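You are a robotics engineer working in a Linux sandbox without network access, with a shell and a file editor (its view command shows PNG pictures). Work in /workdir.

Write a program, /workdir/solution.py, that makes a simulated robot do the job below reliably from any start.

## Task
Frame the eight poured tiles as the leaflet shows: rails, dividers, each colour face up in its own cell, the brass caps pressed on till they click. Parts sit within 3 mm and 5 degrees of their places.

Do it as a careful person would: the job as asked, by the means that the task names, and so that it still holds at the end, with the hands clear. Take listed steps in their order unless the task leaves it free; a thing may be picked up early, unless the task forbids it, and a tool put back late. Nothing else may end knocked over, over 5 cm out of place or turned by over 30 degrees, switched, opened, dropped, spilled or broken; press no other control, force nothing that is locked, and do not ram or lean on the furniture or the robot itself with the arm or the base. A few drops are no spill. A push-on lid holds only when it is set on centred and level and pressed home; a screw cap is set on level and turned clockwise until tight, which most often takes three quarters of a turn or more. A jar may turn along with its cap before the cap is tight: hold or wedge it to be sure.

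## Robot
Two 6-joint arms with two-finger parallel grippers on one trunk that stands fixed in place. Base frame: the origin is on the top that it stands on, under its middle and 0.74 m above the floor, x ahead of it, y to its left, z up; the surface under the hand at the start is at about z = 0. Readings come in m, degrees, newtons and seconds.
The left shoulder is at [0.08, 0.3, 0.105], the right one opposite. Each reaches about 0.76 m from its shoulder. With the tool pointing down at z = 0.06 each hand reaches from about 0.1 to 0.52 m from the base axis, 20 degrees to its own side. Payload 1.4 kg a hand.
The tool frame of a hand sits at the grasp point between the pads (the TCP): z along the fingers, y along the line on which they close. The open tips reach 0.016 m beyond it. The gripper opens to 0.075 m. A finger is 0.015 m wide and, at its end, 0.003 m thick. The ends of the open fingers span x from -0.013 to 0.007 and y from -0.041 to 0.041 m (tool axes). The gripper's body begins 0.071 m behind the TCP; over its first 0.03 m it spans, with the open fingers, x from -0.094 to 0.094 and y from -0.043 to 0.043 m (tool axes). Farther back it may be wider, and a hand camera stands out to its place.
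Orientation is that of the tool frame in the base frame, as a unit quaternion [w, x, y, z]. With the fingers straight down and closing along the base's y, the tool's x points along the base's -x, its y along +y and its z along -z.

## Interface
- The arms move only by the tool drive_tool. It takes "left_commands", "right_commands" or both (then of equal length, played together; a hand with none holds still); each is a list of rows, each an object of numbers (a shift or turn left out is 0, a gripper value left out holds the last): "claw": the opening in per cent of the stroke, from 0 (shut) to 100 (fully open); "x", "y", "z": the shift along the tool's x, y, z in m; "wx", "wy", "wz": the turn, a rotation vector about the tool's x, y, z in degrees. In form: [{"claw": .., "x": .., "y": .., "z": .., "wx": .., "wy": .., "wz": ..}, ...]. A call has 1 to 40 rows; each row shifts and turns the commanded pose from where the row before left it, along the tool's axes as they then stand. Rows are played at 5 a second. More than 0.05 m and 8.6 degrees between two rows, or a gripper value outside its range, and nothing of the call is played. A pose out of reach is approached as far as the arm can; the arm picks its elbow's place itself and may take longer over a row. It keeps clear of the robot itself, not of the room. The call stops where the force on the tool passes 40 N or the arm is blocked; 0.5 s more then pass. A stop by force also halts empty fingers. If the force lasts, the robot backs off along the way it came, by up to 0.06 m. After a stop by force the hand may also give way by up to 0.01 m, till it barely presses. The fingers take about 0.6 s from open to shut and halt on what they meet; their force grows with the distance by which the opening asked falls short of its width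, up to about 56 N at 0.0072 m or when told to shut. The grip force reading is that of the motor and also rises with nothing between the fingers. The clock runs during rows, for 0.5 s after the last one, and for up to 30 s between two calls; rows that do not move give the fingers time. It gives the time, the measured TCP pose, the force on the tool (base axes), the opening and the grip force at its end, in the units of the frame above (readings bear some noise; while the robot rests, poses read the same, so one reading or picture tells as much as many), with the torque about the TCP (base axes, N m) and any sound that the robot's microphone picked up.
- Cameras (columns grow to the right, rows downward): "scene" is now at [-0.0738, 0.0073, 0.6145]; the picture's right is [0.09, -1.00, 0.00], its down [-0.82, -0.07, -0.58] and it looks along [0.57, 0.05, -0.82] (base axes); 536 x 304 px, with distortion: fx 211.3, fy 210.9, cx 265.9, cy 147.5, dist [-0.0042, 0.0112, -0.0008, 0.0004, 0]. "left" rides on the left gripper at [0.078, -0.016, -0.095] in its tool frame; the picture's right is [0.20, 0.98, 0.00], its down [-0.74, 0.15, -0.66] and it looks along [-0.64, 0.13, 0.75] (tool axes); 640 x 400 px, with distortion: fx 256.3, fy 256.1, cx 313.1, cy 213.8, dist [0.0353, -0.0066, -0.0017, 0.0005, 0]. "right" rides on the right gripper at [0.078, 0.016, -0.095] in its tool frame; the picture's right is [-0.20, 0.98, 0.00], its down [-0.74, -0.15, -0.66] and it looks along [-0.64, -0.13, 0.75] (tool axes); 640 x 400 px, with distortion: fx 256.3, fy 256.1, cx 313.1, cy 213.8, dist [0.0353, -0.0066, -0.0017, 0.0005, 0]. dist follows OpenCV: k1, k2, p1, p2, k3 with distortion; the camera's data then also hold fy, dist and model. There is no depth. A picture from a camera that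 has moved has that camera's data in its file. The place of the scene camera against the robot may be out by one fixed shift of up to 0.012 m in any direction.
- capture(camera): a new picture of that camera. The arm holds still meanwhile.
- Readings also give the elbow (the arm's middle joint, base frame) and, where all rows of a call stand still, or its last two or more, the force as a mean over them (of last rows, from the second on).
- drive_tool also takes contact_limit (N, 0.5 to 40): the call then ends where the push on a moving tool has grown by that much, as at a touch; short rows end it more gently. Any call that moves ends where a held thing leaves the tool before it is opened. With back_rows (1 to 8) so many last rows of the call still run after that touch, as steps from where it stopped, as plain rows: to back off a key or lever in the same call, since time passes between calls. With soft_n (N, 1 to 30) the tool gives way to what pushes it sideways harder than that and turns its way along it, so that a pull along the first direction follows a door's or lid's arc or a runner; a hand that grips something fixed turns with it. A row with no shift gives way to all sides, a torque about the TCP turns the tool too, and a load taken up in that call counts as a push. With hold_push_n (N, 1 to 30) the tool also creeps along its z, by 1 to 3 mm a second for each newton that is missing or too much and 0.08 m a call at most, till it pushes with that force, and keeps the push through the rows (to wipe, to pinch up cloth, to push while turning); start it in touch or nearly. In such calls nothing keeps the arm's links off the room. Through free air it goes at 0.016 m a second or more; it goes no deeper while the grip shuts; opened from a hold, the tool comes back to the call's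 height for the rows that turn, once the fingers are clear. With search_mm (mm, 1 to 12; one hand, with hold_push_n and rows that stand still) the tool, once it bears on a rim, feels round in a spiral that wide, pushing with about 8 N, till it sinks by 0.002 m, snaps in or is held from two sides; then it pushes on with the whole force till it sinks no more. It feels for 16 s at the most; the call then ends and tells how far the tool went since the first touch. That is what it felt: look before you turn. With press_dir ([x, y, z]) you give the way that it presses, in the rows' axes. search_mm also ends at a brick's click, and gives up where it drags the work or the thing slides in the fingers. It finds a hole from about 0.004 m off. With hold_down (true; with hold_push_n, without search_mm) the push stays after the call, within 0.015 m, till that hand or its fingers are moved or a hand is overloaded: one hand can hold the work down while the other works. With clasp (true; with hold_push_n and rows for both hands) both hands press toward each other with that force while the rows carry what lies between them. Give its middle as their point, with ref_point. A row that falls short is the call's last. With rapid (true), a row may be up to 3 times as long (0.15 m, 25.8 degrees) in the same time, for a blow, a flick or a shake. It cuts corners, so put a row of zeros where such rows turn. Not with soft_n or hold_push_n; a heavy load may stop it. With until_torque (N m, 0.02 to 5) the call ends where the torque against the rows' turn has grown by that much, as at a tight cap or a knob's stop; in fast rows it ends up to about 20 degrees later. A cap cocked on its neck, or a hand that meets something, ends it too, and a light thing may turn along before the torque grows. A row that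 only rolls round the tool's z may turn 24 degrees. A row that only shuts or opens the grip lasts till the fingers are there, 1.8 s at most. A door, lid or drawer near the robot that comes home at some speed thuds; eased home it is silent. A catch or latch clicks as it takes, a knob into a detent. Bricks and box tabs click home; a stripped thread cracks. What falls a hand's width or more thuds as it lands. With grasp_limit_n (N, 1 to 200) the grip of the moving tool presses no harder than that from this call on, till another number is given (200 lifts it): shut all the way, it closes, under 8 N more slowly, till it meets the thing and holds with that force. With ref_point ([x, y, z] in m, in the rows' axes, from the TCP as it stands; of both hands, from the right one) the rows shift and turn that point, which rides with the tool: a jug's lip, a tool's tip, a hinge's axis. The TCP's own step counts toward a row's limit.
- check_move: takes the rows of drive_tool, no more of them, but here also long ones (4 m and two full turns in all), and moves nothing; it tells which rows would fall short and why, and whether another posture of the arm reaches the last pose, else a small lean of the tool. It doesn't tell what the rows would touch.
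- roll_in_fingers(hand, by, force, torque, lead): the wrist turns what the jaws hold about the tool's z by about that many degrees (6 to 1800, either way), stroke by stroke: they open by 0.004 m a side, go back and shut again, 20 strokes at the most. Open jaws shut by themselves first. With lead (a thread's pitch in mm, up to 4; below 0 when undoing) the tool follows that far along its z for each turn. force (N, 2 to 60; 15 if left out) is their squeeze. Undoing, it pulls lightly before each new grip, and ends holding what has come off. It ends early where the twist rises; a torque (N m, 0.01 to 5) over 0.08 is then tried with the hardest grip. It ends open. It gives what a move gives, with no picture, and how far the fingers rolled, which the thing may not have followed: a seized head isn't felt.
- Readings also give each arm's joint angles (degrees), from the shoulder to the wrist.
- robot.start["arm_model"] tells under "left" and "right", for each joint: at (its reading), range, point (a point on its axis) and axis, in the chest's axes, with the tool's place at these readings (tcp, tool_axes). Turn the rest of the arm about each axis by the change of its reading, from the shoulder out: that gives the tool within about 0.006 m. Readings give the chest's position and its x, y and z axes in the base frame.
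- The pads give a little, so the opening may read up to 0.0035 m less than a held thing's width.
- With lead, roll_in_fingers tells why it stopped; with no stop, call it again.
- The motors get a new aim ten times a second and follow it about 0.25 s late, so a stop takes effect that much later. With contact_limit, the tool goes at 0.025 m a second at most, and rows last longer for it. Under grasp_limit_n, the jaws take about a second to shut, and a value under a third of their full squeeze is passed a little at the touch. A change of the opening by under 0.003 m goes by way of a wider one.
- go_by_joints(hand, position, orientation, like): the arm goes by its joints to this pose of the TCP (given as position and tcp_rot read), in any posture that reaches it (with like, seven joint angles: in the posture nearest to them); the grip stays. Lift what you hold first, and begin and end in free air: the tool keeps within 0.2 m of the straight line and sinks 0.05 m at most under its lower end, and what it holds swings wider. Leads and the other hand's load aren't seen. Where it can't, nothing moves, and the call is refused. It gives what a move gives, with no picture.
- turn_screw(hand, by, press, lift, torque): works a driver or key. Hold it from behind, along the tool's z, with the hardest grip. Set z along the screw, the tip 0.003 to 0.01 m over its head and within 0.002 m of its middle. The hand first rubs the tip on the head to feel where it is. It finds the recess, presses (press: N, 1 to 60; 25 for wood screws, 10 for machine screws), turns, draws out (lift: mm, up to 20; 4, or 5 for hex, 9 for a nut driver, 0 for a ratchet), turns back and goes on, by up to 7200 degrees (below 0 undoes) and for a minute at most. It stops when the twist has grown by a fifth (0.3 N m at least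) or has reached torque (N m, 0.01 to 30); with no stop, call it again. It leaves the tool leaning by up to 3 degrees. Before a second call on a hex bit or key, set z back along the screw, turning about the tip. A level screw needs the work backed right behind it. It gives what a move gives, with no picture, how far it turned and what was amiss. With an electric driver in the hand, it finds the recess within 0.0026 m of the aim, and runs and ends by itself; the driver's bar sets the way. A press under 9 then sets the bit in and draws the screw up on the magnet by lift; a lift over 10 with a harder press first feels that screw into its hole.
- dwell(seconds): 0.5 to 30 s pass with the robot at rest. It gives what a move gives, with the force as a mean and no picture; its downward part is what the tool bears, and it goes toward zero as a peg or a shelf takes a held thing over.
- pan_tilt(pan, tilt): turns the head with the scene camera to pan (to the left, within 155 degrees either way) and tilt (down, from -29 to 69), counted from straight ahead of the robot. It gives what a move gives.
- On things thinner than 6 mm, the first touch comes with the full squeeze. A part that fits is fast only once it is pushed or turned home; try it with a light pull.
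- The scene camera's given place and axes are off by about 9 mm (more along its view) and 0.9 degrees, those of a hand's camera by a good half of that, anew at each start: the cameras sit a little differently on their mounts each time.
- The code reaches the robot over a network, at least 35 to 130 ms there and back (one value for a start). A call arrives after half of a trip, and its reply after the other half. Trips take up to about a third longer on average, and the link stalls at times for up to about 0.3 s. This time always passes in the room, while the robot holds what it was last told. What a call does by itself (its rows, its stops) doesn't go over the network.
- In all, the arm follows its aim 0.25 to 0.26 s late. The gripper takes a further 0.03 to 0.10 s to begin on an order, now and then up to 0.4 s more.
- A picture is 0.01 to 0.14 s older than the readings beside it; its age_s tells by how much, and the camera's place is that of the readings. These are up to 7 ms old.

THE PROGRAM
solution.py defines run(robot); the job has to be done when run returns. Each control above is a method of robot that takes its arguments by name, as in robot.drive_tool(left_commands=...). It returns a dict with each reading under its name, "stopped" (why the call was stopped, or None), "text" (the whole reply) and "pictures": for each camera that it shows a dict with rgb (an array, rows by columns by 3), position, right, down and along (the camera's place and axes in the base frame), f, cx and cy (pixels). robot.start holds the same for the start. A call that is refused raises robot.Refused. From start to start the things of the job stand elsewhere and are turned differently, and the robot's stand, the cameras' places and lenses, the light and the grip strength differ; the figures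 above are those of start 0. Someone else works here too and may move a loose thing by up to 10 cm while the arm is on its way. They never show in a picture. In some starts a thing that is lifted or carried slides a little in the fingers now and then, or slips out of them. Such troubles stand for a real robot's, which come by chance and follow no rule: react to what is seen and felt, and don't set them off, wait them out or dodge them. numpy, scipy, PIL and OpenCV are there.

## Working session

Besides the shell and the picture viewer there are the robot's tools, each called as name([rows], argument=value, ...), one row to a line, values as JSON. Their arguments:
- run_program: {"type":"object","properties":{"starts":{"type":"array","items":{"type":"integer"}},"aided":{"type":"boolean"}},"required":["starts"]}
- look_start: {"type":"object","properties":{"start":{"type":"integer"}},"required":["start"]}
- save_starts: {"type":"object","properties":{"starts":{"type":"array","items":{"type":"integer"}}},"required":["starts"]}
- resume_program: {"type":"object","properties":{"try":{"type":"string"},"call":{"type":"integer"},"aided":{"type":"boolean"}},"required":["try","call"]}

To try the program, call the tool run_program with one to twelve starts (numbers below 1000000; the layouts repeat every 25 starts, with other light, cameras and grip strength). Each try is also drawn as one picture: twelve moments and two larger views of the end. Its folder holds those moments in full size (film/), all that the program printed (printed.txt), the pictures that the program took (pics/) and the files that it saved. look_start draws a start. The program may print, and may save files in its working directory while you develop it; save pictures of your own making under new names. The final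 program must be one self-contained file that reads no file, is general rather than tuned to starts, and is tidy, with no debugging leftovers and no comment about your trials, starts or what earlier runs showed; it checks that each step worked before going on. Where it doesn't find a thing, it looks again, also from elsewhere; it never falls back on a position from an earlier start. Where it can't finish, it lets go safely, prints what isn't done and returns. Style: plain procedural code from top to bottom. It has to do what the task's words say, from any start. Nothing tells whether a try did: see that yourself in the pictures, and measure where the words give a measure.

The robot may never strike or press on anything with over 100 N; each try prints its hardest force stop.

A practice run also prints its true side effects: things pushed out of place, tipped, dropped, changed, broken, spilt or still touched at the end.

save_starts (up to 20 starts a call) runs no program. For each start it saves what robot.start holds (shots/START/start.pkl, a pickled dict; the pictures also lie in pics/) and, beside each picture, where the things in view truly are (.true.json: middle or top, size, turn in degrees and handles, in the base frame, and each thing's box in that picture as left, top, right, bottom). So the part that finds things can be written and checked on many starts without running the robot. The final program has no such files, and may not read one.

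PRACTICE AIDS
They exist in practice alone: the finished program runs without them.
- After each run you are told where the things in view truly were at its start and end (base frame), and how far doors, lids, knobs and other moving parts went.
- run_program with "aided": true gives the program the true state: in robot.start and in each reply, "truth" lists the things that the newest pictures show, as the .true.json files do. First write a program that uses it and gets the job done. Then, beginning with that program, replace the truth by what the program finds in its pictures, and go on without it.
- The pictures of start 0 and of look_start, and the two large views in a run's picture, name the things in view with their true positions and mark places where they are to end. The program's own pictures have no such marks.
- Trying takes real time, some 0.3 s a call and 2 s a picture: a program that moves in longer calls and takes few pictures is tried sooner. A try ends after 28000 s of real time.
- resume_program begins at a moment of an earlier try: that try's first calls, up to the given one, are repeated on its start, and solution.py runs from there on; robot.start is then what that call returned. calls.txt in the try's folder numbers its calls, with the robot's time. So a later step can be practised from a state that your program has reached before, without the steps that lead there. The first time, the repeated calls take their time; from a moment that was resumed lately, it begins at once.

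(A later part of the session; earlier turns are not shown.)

```bash
cd /workdir; wc -l src/*.py; cat src/p1_math.py src/p2_shapes.py
```

```text
   200 src/p1_math.py
   308 src/p2_shapes.py
   316 src/p3_filter.py
   252 src/p4_find.py
   246 src/p5_move.py
   203 src/p6_survey.py
   212 src/p7_plan.py
   330 src/p8_skills.py
   119 src/p9_run.py
  2186 total
"""Frames eight poured tiles with a two-armed robot.

One Kalman filter holds the poses of all parts and the errors of both arms. Every picture corrects it by
fitting the edges of the known shapes. Parts are picked and set in the leaflet's order, and each step is
checked in a picture. Lengths are in metres unless they are multiplied by MM.
"""
import itertools

import cv2
import numpy as np
from scipy.spatial import ConvexHull
from scipy.spatial.transform import Rotation

MM = 0.001
DEG = np.pi / 180
HANDS = ("left", "right")
X, Y, Z = np.eye(3)
DOWN = np.diag([-1.0, 1.0, -1.0])


class Failed(Exception):
    """A step did not work."""


# ---------------------------------------------------------------- poses (all take stacks as well)

def skew(v):
    return np.cross(np.eye(3), np.asarray(v, float)[..., None, :])


def turn(vector):
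    """Rotation matrix of a rotation vector."""
    k = skew(vector)
    angle = np.linalg.norm(vector, axis=-1)[..., None, None]
    return np.eye(3) + np.sinc(angle / np.pi) * k + 0.5 * np.sinc(angle / (2 * np.pi)) ** 2 * k @ k


def turn_vector(matrix):
    return Rotation.from_matrix(matrix.reshape(-1, 3, 3)).as_rotvec().reshape(matrix.shape[:-1])


def pose(place=(0, 0, 0), axes=np.eye(3)):
    result = np.zeros(np.broadcast_shapes(np.shape(place)[:-1], axes.shape[:-2]) + (4, 4))
    result[..., :3, :3], result[..., :3, 3], result[..., 3, 3] = axes, place, 1
    return result


def flat_pose(x, y, z, yaw):
    return pose((x, y, z), turn(Z * yaw))


def yaw_of(frame):
    return np.arctan2(frame[..., 1, 0], frame[..., 0, 0])


def inverse(frame):
    axes = np.swapaxes(frame[..., :3, :3], -1, -2)
    return pose(-(axes @ frame[..., :3, 3:])[..., 0], axes)


def apply(frame, points):
    return points @ np.swapaxes(frame[..., :3, :3], -1, -2) + frame[..., None, :3, 3]


def shifted(frame, shift):
    return pose(shift) @ frame


def step(six):
    """Pose of a small shift and rotation vector."""
    return pose(six[..., :3], turn(six[..., 3:]))


def gap(start, goal):
    """Shift and rotation vector from one pose to another, in the outer frame's axes."""
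    spin = turn_vector(goal[..., :3, :3] @ np.swapaxes(start[..., :3, :3], -1, -2))
    return np.concatenate([goal[..., :3, 3] - start[..., :3, 3], spin], -1)


def moved(frame, six):
    return pose(frame[..., :3, 3] + six[..., :3], turn(six[..., 3:]) @ frame[..., :3, :3])


def carry_over(frame):
    """Matrix that takes a small step in a frame to the same step in the outer frame."""
    axes = frame[:3, :3]
    return np.block([[axes, skew(frame[:3, 3]) @ axes], [np.zeros((3, 3)), axes]])


def squared_up(axes):
    return Rotation.from_matrix(np.array(axes, float)).as_matrix()


def ramp(value, low, high):
    return np.clip((value - low) / (high - low), 0, 1)


def spread(shift, angle):
    """Six standard deviations from millimetres and degrees."""
    return np.r_[np.broadcast_to(shift, 3) * MM, np.broadcast_to(angle, 3) * DEG]


def is_near(one, other, shift, angle):
    """Whether two poses are within so many millimetres and degrees along each axis."""
    return (np.abs(gap(one, other)) < spread(shift, angle)).all(-1)


# ---------------------------------------------------------------- arms

JOINTS = [0, 1, 3, 4, 5, 6]
LINK_MASSES = np.array([0.1, 1.4, 1.0, 0.45, 0.4, 0.7])
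# An arm that is stretched farther reads its own friction as a large force.
LEAST_ELBOW = 30 * DEG
# An arm's errors: joint offsets, sag of four joints, the base, the tool, and a rest that varies with place.
REST_SPREAD = spread((0.8, 0.8, 1.0), 0.15)
ERROR_SPREAD = np.r_[[2.5 * DEG] * 6, [0.3 * DEG] * 4, spread((12, 12, 8), 1.0), spread(4, 1.0), REST_SPREAD]


def make_arm(start, hand):
    model = start["arm_model"][hand]
    chest = np.array(start["chest position"])
    axes = np.array(model["axis"])[JOINTS]
    return {
        "hand": hand,
        "at": np.radians(model["at"])[JOINTS],
        "range": np.radians(model["range"])[JOINTS],
        "points": np.array(model["point"])[JOINTS] + chest,
        "axes": axes / np.linalg.norm(axes, axis=1, keepdims=True),
        "tool": pose(model["tcp"] + chest, squared_up(np.transpose(model["tool_axes"]))),
        "errors": np.zeros(len(ERROR_SPREAD)),
        "awkward": [],
    }


def chain(arm, joints):
    """The tool's pose as read, and each joint's point and axis."""
    turns = turn(arm["axes"] * (joints - arm["at"])[..., None])
    links = pose(arm["points"] - (turns @ arm["points"][..., None])[..., 0], turns)
    for i in range(1, 6):
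        links[..., i, :, :] = links[..., i - 1, :, :] @ links[..., i, :, :]
    points = (links[..., :3, :3] @ arm["points"][..., None])[..., 0] + links[..., :3, 3]
    return links[..., 5, :, :] @ arm["tool"], points, (links[..., :3, :3] @ arm["axes"][..., None])[..., 0]


def jacobian(tool, points, axes):
    return np.swapaxes(np.concatenate([np.cross(axes, tool[..., None, :3, 3] - points), axes], -1), -1, -2)


def gravity_torques(tool, points, axes):
    middles = (points[..., 1:4, :] + points[..., 2:5, :]) / 2
    centres = np.concatenate([points[..., 1:2, :], middles, points[..., 5:, :],
                              apply(tool, np.array([[-0.043, 0, -0.09]]))], -2)
    moments = np.cumsum((centres * LINK_MASSES[:, None])[..., ::-1, :], -2)[..., ::-1, :]
    levers = moments - points * np.cumsum(LINK_MASSES[::-1])[::-1, None]
    return (np.cross(levers, -9.81 * Z) * axes).sum(-1)


def true_chain(arm, joints):
    """Like chain, but the tool is where the estimated errors put it."""
    errors = arm["errors"]
    bent = joints + errors[:6]
    bent[..., 1:5] += errors[6:10] * gravity_torques(*chain(arm, joints))[..., 1:5]
    tool, points, axes = chain(arm, bent)
    base = step(errors[10:16])
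    return moved(base @ tool @ step(errors[16:22]), errors[22:]), apply(base, points), axes @ base[:3, :3].T


def error_effects(arm, joints):
    """Step of the tool, in its own axes, for each of the arm's errors."""
    tool, points, axes = true_chain(arm, joints)
    local = carry_over(pose(axes=tool[:3, :3].T))
    swing = local @ jacobian(tool, points, axes)
    sag = (swing * gravity_torques(tool, points, axes))[:, 1:5]
    return np.hstack([swing, sag, carry_over(inverse(tool)), np.eye(6), local])


def first_guess(arm, goal):
    wrist = apply(goal, np.array([[-0.043, 0, -0.131]]))[..., 0, :] - arm["points"][0]
    bearing = np.arctan2(wrist[..., 1], wrist[..., 0])
    roll = (bearing - np.arctan2(-goal[..., 0, 1], goal[..., 1, 1]) + np.pi) % (2 * np.pi) - np.pi
    joints = np.zeros(bearing.shape + (6,)) + (0, 0.6, 1.2, 1.0, np.pi / 2, 0)
    joints[..., 0], joints[..., 5] = bearing * np.sign(arm["axes"][0, 2]), -roll
    return joints


def solve(arm, goal, guess=None, model=true_chain):
    """Joint angles for a tool pose, and the angle that is left to the nearest limit (below 0: no way)."""
    joints = first_guess(arm, goal) if guess is None else np.zeros(goal.shape[:-2] + (6,)) + guess
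    weights = np.array([1, 1, 1, 0.2, 0.2, 0.2])
    for _ in range(12):
        state = model(arm, joints)
        miss = gap(state[0], goal) * weights
        if np.abs(miss).max() < 2e-5:
            break
        slope = np.swapaxes(jacobian(*state), -1, -2) * weights
        change = np.linalg.solve(slope @ np.swapaxes(slope, -1, -2) + 1e-5 * np.eye(6), slope @ miss[..., None])
        joints = joints + change[..., 0] / np.maximum(1, 2 * np.abs(change).max(-2))
    room = np.minimum(joints - arm["range"][:, 0], arm["range"][:, 1] - joints).min(-1)
    room = np.minimum(room, (joints[..., 2] - LEAST_ELBOW) / 3)
    return joints, np.where(np.abs(miss).max(-1) < 5e-4, room, -1.0)


# ---------------------------------------------------------------- shapes (in millimetres)

# Colours as they look once the picture is scaled so that the table has its own colour.
TABLE = np.array([205.0, 180.0, 135.0])
COLOURS = {
    "grey": (120, 122, 121), "wood": (240, 220, 155), "peg": (190, 130, 72), "brown": (108, 82, 62),
    "white": (250, 250, 238), "brass": (190, 140, 30), "bore": (85, 55, 10), "black": (45, 42, 38),
    "teal": (47, 170, 174), "gold": (238, 175, 62), "cream": (252, 242, 195), "green": (136, 212, 47),
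    "blue": (70, 90, 182), "purple": (108, 58, 145), "pink": (255, 130, 178), "red": (212, 56, 53),
}
SIDE_LIGHT = np.array([0.55, 0.49, 0.42])
TILES = ("teal", "gold", "cream", "green", "blue", "purple", "pink", "red")
SIZES = {"nest": (182, 310, 11.4), "board": (160, 288, 8), "long rail": (288, 22, 12), "short rail": (160, 22, 12),
         "cap": (16, 16, 13), "long divider": (243, 12, 10), "short divider": (115, 12, 10)}
SIZES.update({colour: (50, 50, 20) for colour in TILES})
HALF = {kind: np.array(size) * MM / 2 for kind, size in SIZES.items()}
PARTS = list(SIZES)[2:]
# A part that has tumbled counts as a kind of its own, with a level frame: its name with one of these endings.
STANCES = ("", " on its side", " upside down")
BOARD_TOP = 13 * MM
TILE_BEVEL = 0.8
# Pixels by which light and blur may make a whole body look fatter or thinner.
GROWTH = 0.6


def solid(corners, colour, side_light=SIDE_LIGHT):
    """A convex solid with its faces, their colours, and sample points along its edges."""
    corners = np.array(corners, float) * MM
    planes = ConvexHull(corners).equations
    planes = planes[np.unique(np.round(planes, 5) + 0.0, axis=0, return_index=True)[1]]
    lies_on = np.abs(corners @ planes[:, :3].T + planes[:, 3]) < 1e-7
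    edges = []
    for i, j in itertools.combinations(range(len(corners)), 2):
        faces = planes[lies_on[i] & lies_on[j], :3]
        if len(faces) >= 2:
            span = corners[j] - corners[i]
            count = max(1, round(np.linalg.norm(span) / (1.5 * MM)))
            edges += [np.r_[corners[i] + span * (k + 0.5) / count, span / count, faces[0], faces[1]]
                      for k in range(count)]
    colours = np.where(planes[:, 2:3] > 0.5, 1.0, side_light) * COLOURS[colour]
    return {"corners": corners, "planes": planes, "edges": np.array(edges), "colour": colour, "colours": colours}


def block(colour, xs, ys, zs, side_light=SIDE_LIGHT):
    return solid(list(itertools.product(xs, ys, zs)), colour, side_light)


def turned(colour, x, y, rings):
    angles = np.arange(12) * np.pi / 6
    return solid([(x + 1.02 * r * np.cos(a), y + 1.02 * r * np.sin(a), z) for r, z in rings for a in angles], colour)


def finger(side, pad, shift=0.0):
    """The solids of one finger, from its tip up, grown by pad."""
    rings = [[(x, side * (y + shift), z) for x in (7 + pad, back - pad) for y in (inner - pad, outer + pad)]
             for z, back, inner, outer in ((16 + pad, -5.5, 0.4, 3.1), (-10.2, -27.5, 1, 7.6),
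                                           (-46.1, -61.9, 3.9, 22.5), (-62.6, -98.5, 5.4, 51))]
    return [solid(lower + upper, "black") for lower, upper in zip(rings, rings[1:])]


def upright(kind):
    return kind.removesuffix(STANCES[1]).removesuffix(STANCES[2])


def is_bar(kind):
    return upright(kind).endswith(("rail", "divider"))


def tipped(kind, angle):
    """The turn by which a part goes from one stance toward the next."""
    return turn((X if is_bar(kind) else Y) * angle * DEG)


def stance_turn(kind):
    """The pose of the upright part in the frame of a stance."""
    return pose(axes=tipped(kind, 90 * STANCES.index(kind.removeprefix(upright(kind)))))


def make_shapes():
    rounded = [np.multiply(signs, np.array([25, 25, 10]) - TILE_BEVEL * (1 - axis))
               for signs in itertools.product((-1, 1), repeat=3) for axis in (X, Y, Z)]
    shapes = {colour: [solid(rounded, colour)] for colour in TILES}
    walls = [((-90.9, -80.7), (-155.1, 155.1)), ((80.7, 90.9), (30, 155.1)), ((80.7, 90.9), (-155.1, -30)),
             ((-80.7, 80.7), (144.7, 155.1)), ((-80.7, 80.7), (-155.1, -144.7))]
    shapes["nest"] = [block("grey", xs, ys, (-5.7, 5.7)) for xs, ys in walls]
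    shapes["nest"] += [block("black", (-80.7, 80.7), (-144.7, 144.7), (-5.7, -0.7)),
                       block("grey", (80.7, 90.9), (-30, 30), (-5.7, -0.7))]
    shapes["board"] = [block("wood", (-80, 80), (-144, 144), (-4, 4), 0.45 * SIDE_LIGHT),
                       block("brass", (80, 103), (-12, 12), (-4, -2))]
    shapes["board"] += [turned("peg", x, y, ((3.9, 4), (3.9, 22.5), (3, 24))) for x in (-69, 69) for y in (-133, 133)]
    shapes["long rail"] = [block("brown", (-144, 144), (-11, 11), (-6, 0)),
                           block("brown", (-121.5, 121.5), (-11, 11), (0, 6))]
    shapes["short rail"] = [block("brown", (-57.5, 57.5), (-11, 11), (-6, 0)),
                            block("brown", (-80, 80), (-11, 11), (0, 6))]
    shapes["long divider"] = [block("white", (-121.5, 121.5), (-6, 6), (-5, 0))]
    shapes["long divider"] += [block("white", (x - 25.5, x + 25.5), (-6, 6), (0, 5)) for x in (-96, -32, 32, 96)]
    shapes["short divider"] = [block("white", (-57.5, 57.5), (-6, 6), (0, 5))]
    shapes["short divider"] += [block("white", (x - 25.5, x + 25.5), (-6, 6), (-5, 0)) for x in (-32, 32)]
    shapes["cap"] = [turned("brass", 0, 0, ((8, -6.5), (8, 2.5), (6, 5.3), (2.5, 6.5))),
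                     turned("bore", 0, 0, ((4.3, -6.55), (4.3, -6.45)))]
    for kind in [part + stance for part in PARTS for stance in STANCES[1:]]:
        shapes[kind] = [solid(apply(stance_turn(kind), part["corners"]) / MM, part["colour"])
                        for part in shapes[upright(kind)]]
        HALF[kind] = np.abs(stance_turn(kind)[:3, :3] @ HALF[upright(kind)])
    return shapes


SHAPES = make_shapes()
FINGER_MASKS = {side: finger(side, 0.8) for side in (-1, 1)}
PALM_MASK = [block("black", (-95, 9), (-90, 90), (-100, -64.5))]


# ---------------------------------------------------------------- pictures

def to_pixels(view, rays):
    k1, k2, p1, p2, k3 = view["dist"]
    x, y = rays[..., 0], rays[..., 1]
    square = np.minimum(x * x + y * y, 4)
    scale = 1 + square * (k1 + square * (k2 + square * k3))
    return np.stack([view["f"] * (x * scale + 2 * p1 * x * y + p2 * (square + 2 * x * x)) + view["cx"],
                     view["fy"] * (y * scale + p1 * (square + 2 * y * y) + 2 * p2 * x * y) + view["cy"]], -1)


def to_rays(view, pixels):
    lens = np.array([[view["f"], 0, view["cx"]], [0, view["fy"], view["cy"]], [0, 0, 1]])
    return cv2.undistortPoints(np.array(pixels, float).reshape(-1, 1, 2), lens, np.array(view["dist"])).reshape(-1, 2)


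def project(view, points):
    """Pixels of points in the camera's frame; those behind it land far outside the picture."""
    depth = points[..., 2:]
    return np.where(depth > 0.01, to_pixels(view, points[..., :2] / np.maximum(depth, 0.01)), -1e4)


def sample(image, pixels, outside=cv2.BORDER_CONSTANT):
    pixels = pixels.astype(np.float32)
    return cv2.remap(image, pixels[..., 0], pixels[..., 1], cv2.INTER_LINEAR, borderMode=outside)


def cast(rays, bodies):
    """Depth, colour and body number along camera rays.

    A body is (solids, pose in the camera, use). Its use is true if its edges are to be matched, False if it is
    only background, and None if it masks the picture.
    """
    rays = np.c_[rays, np.ones(len(rays))].astype(np.float32)
    depth, colour, owner = np.full(len(rays), 9.0), np.tile(TABLE, (len(rays), 1)), np.full(len(rays), -1)
    for number, (solids, frame, _) in enumerate(bodies):
        for part in solids:
            corners = apply(frame, part["corners"])
            if corners[:, 2].min() > 0.01:
                flat = corners[:, :2] / corners[:, 2:]
                (left, top), (right, bottom) = flat.min(0), flat.max(0)
                near = np.flatnonzero((rays[:, 0] > left) & (rays[:, 0] < right)
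                                      & (rays[:, 1] > top) & (rays[:, 1] < bottom))
            else:
                near = np.arange(len(rays) * (corners[:, 2].max() > 0.01))
            normals = part["planes"][:, :3] @ frame[:3, :3].T
            heights = part["planes"][:, 3] - normals @ frame[:3, 3]
            front = heights > 0
            if not len(near) or not front.any():
                continue
            nearness = (normals / -heights[:, None]).astype(np.float32) @ rays[near].T
            face, entry = nearness[front].argmin(0), nearness[front].min(0)
            hit = entry > np.maximum(nearness[~front].max(0), 1 / depth[near])
            depth[near[hit]], owner[near[hit]] = 1 / entry[hit], number
            colour[near[hit]] = part["colours"][front][face[hit]]
    return depth, colour, owner


def edge_samples(view, bodies, spacing):
    """Visible points on the bodies' edges: place in the camera's frame, normal in the picture, body number."""
    height, width = view["image"].shape[:2]
    found = [np.zeros((0, 6))]
    for number, (solids, frame, use) in enumerate(bodies):
        if not use:
            continue
        edges = np.vstack([part["edges"] for part in solids])
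        points, spans = apply(frame, edges[:, :3]), edges[:, 3:6] @ frame[:3, :3].T
        eye = inverse(frame)[:3, 3] - edges[:, :3]
        first, second = (eye * edges[:, 6:9]).sum(1) > 0, (eye * edges[:, 9:]).sum(1) > 0
        depth = np.maximum(points[:, 2:], 0.01)
        along = (spans[:, :2] - points[:, :2] / depth * spans[:, 2:]) / depth
        length = np.linalg.norm(along, axis=1) + 1e-12
        pixels = project(view, points)
        keep = (first != second) | first & ((edges[:, 6:9] * edges[:, 9:]).sum(1) < 0.75)
        keep &= (points[:, 2] > 0.03) & (pixels > 3).all(1) & (pixels < (width - 4, height - 4)).all(1)
        keep &= np.arange(len(edges)) * 0.618034 % 1 < length * view["f"] / spacing
        found.append(np.c_[points, -along[:, 1] / length, along[:, 0] / length, np.full(len(edges), number)][keep])
    found = np.vstack(found)
    return found[cast(found[:, :2] / found[:, 2:3], bodies)[0] > found[:, 2] - 0.4 * MM]


def match_edges(view, bodies, reach, scale):
    """Edge samples (with the way out of their body), how many pixels off each is found, and how alike it looks.

    The hand's shadow changes colours, so close to it a lone edge may also match any sharp edge, as second best.
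    """
    samples = edge_samples(view, bodies, (3 if view["camera"] == "scene" else 5) * scale)
    rays, normals = samples[:, :2] / samples[:, 2:3], samples[:, 3:5] * scale / view["f"]
    half, span = 5, int(np.ceil(reach / scale)) + 1
    across = np.arange(-half, half)[:, None] + 0.5
    _, colours, owners = cast((rays[:, None] + across * normals[:, None]).reshape(-1, 2), bodies)
    steps = np.diff(colours.reshape(-1, 2 * half, 3), axis=1)
    masks, owners = np.array([use is None for _, _, use in bodies] + [False]), owners.reshape(-1, 2 * half)
    samples = np.c_[samples, (owners[:, [0, -1]] == samples[:, 5:]) @ (1, -1)]
    heights = np.linalg.norm(steps, axis=2)
    lone = ((heights[:, 1:-1] > 20).sum(1) == 1) & (samples[:, 2] < 0.2)
    keep = (heights[:, half - 1] > 20) & ~masks[owners].any(1)
    if not keep.any():
        return samples[keep], np.zeros(0), np.zeros(0)
    samples, rays, normals = samples[keep], rays[keep], normals[keep]
    taps = np.arange(1 - half, half)
    blur = np.exp(-0.5 * ((taps[:, None] - taps) / 1.1) ** 2) / (1.1 * 2.5066)
    wanted, plain, window = blur @ steps[keep], blur[half - 1], np.exp(-0.5 * (taps / 3) ** 2)

    image = view["image"] if scale == 1 else cv2.GaussianBlur(view["image"], (0, 0), 0.6 * scale)
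    lines = rays[:, None] + (np.arange(-half - span, half + span)[:, None] + 0.5) * normals[:, None]
    sideways = (normals[:, ::-1] * (-1.2, 1.2))[:, None]
    profile = sum(sample(image, to_pixels(view, lines + k * sideways), cv2.BORDER_REPLICATE) for k in (-1, 0, 1)) / 3
    seen = np.lib.stride_tricks.sliding_window_view(np.diff(profile, axis=1), len(taps), axis=1)
    seen_power = np.einsum("nsci,i->ns", seen * seen, window) + 1e-3
    wanted_power, plain_power = np.einsum("nic,i->n", wanted * wanted, window)[:, None], plain ** 2 @ window
    cross, sharp = np.einsum("nsci,nic->ns", seen, wanted * window[:, None]), np.linalg.norm(seen @ (plain * window), axis=2)
    likeness = np.hstack([
        cross / (2 * np.sqrt(seen_power * wanted_power)) + cross / (seen_power + wanted_power),
        0.75 * sharp / np.sqrt(seen_power * plain_power) * ramp(sharp / plain_power, 6, 22) * lone[keep, None]])
    cross, offsets = np.hstack([cross, sharp]), np.tile(np.arange(-span, span + 1), 2)
    peaks = (cross >= np.roll(cross, 1, 1)) & (cross >= np.roll(cross, -1, 1)) & (np.abs(offsets) < span)
    likeness = np.where(peaks, likeness, -1)
    best, rows = (likeness - 0.15 * (offsets / span) ** 2).argmax(1), np.arange(len(samples))
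    before, peak, after = cross[rows, best - 1], cross[rows, best], cross[rows, best + 1]
    fraction = np.clip(0.5 * (before - after) / np.minimum(before - 2 * peak + after, -1e-6), -0.5, 0.5)
    return samples, (offsets[best] + fraction) * scale, likeness[rows, best]


def edge_slopes(view, samples, frame):
    """Pixels that each sample moves for a small step of its body in the body's own axes."""
    rays = samples[:, :2] / samples[:, 2:3]
    slopes = np.c_[samples[:, 3:5], -(samples[:, 3:5] * rays).sum(1)] * view["f"] / samples[:, 2:3] @ frame[:3, :3]
    return np.c_[slopes, np.cross(apply(inverse(frame), samples[:, :3]), slopes)]


def weigh(samples, slopes, likeness, misses, scale):
    """Weighted slopes for a fit that lets each body grow or shrink a little."""
    weights = np.clip((likeness - 0.35) / 0.4, 0, 1) / (1.5 * scale * (1 + misses ** 2)) ** 2
    growth = (samples[:, 5] == np.unique(samples[:, 5])[:, None]) * samples[:, 6]
    weighted = slopes.T * weights
    return weighted - weighted @ growth.T / (growth ** 2 @ weights + GROWTH ** -2) @ (growth * weights)


def given_pose(picture):
    return pose(picture["position"], squared_up(np.transpose([picture["right"], picture["down"], picture["along"]])))


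def tolerances(view, samples):
    """Pixels by which each edge sample may be off and still agree."""
    return 1 + 0.4 * MM * view["f"] / samples[:, 2]


def is_crosswise(slopes):
    """Which edge samples tell where a body lies along its length."""
    return np.abs(slopes[:, 0]) > 0.4 * np.linalg.norm(slopes[:, :3], axis=1)


def fit_alone(scenes, solids, frame, doubt, stages, stress=1):
    """Fits one body with the cameras fixed. Gives its pose, its edge samples and the share of them that agree.

    A scene is a view, the pose in its camera of the space that the body is in, and the other bodies in the view.
    Crosswise edges count stress times.
    """
    firmness, offset = np.linalg.inv(doubt), np.zeros(6)
    for reach, scale in stages:
        matches = []
        for view, outer, others in scenes:
            own = outer @ frame @ step(offset)
            bodies = [(solids, own, True)] + [(shape, place, use and False) for shape, place, use in others]
            samples, misses, likeness = match_edges(view, bodies, reach, scale)
            matches.append((samples, misses, likeness, edge_slopes(view, samples, own), tolerances(view, samples)))
        samples, misses, likeness, slopes, sizes = map(np.concatenate, zip(*matches))
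        change = np.zeros(6)
        for width in np.geomspace(reach, 0.5 * scale + 0.1 * reach, 8):
            weighted = weigh(samples, slopes, likeness, (misses - slopes @ change) / (width * sizes), scale)
            change = np.linalg.solve(weighted @ slopes + firmness, weighted @ misses - firmness @ offset)
        offset = offset + change
    agree = (likeness > 0.45) & (np.abs(misses - slopes @ change) < sizes)
    counts = np.where(is_crosswise(slopes), stress, 1)
    return frame @ step(offset), counts.sum(), counts @ agree / max(counts.sum(), 1)


def find_mount(view, nominal, opening):
    """The camera's pose in the tool's frame, from the outline of the open fingers; None if they are not seen."""
    tips = [part for side in (-1, 1) for part in finger(side, 0, opening / MM / 2)[:2]]
    outline = np.zeros(view["image"].shape[:2], np.uint8)
    for part in tips:
        pixels = project(view, apply(inverse(nominal), part["corners"]))
        cv2.fillConvexPoly(outline, cv2.convexHull(pixels.astype(np.int32)), 1)
    dark = (view["image"].max(2) < 85) & (np.ptp(view["image"], axis=2) < 30)
    overlap = cv2.matchTemplate(dark[110:290, 130:500].astype(np.float32) - 0.5,
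                                outline[150:250, 170:460].astype(np.float32) - 0.5, cv2.TM_CCORR)
    row, column = np.unravel_index(overlap.argmax(), overlap.shape)
    tool = shifted(inverse(nominal), np.array([column - 40, row - 40, 0]) * 0.12 / view["f"])
    for stages in (((16, 2), (10, 2)), ((6, 1), (3, 1), (2, 1))):
        palm = PALM_MASK, tool @ pose(Z * 0.0195), None
        tool, count, share = fit_alone([(view, np.eye(4), [palm])], tips, tool, np.diag(spread(8, 0.3) ** 2), stages)
    return inverse(tool) if count > 30 and share > 0.7 else None
```

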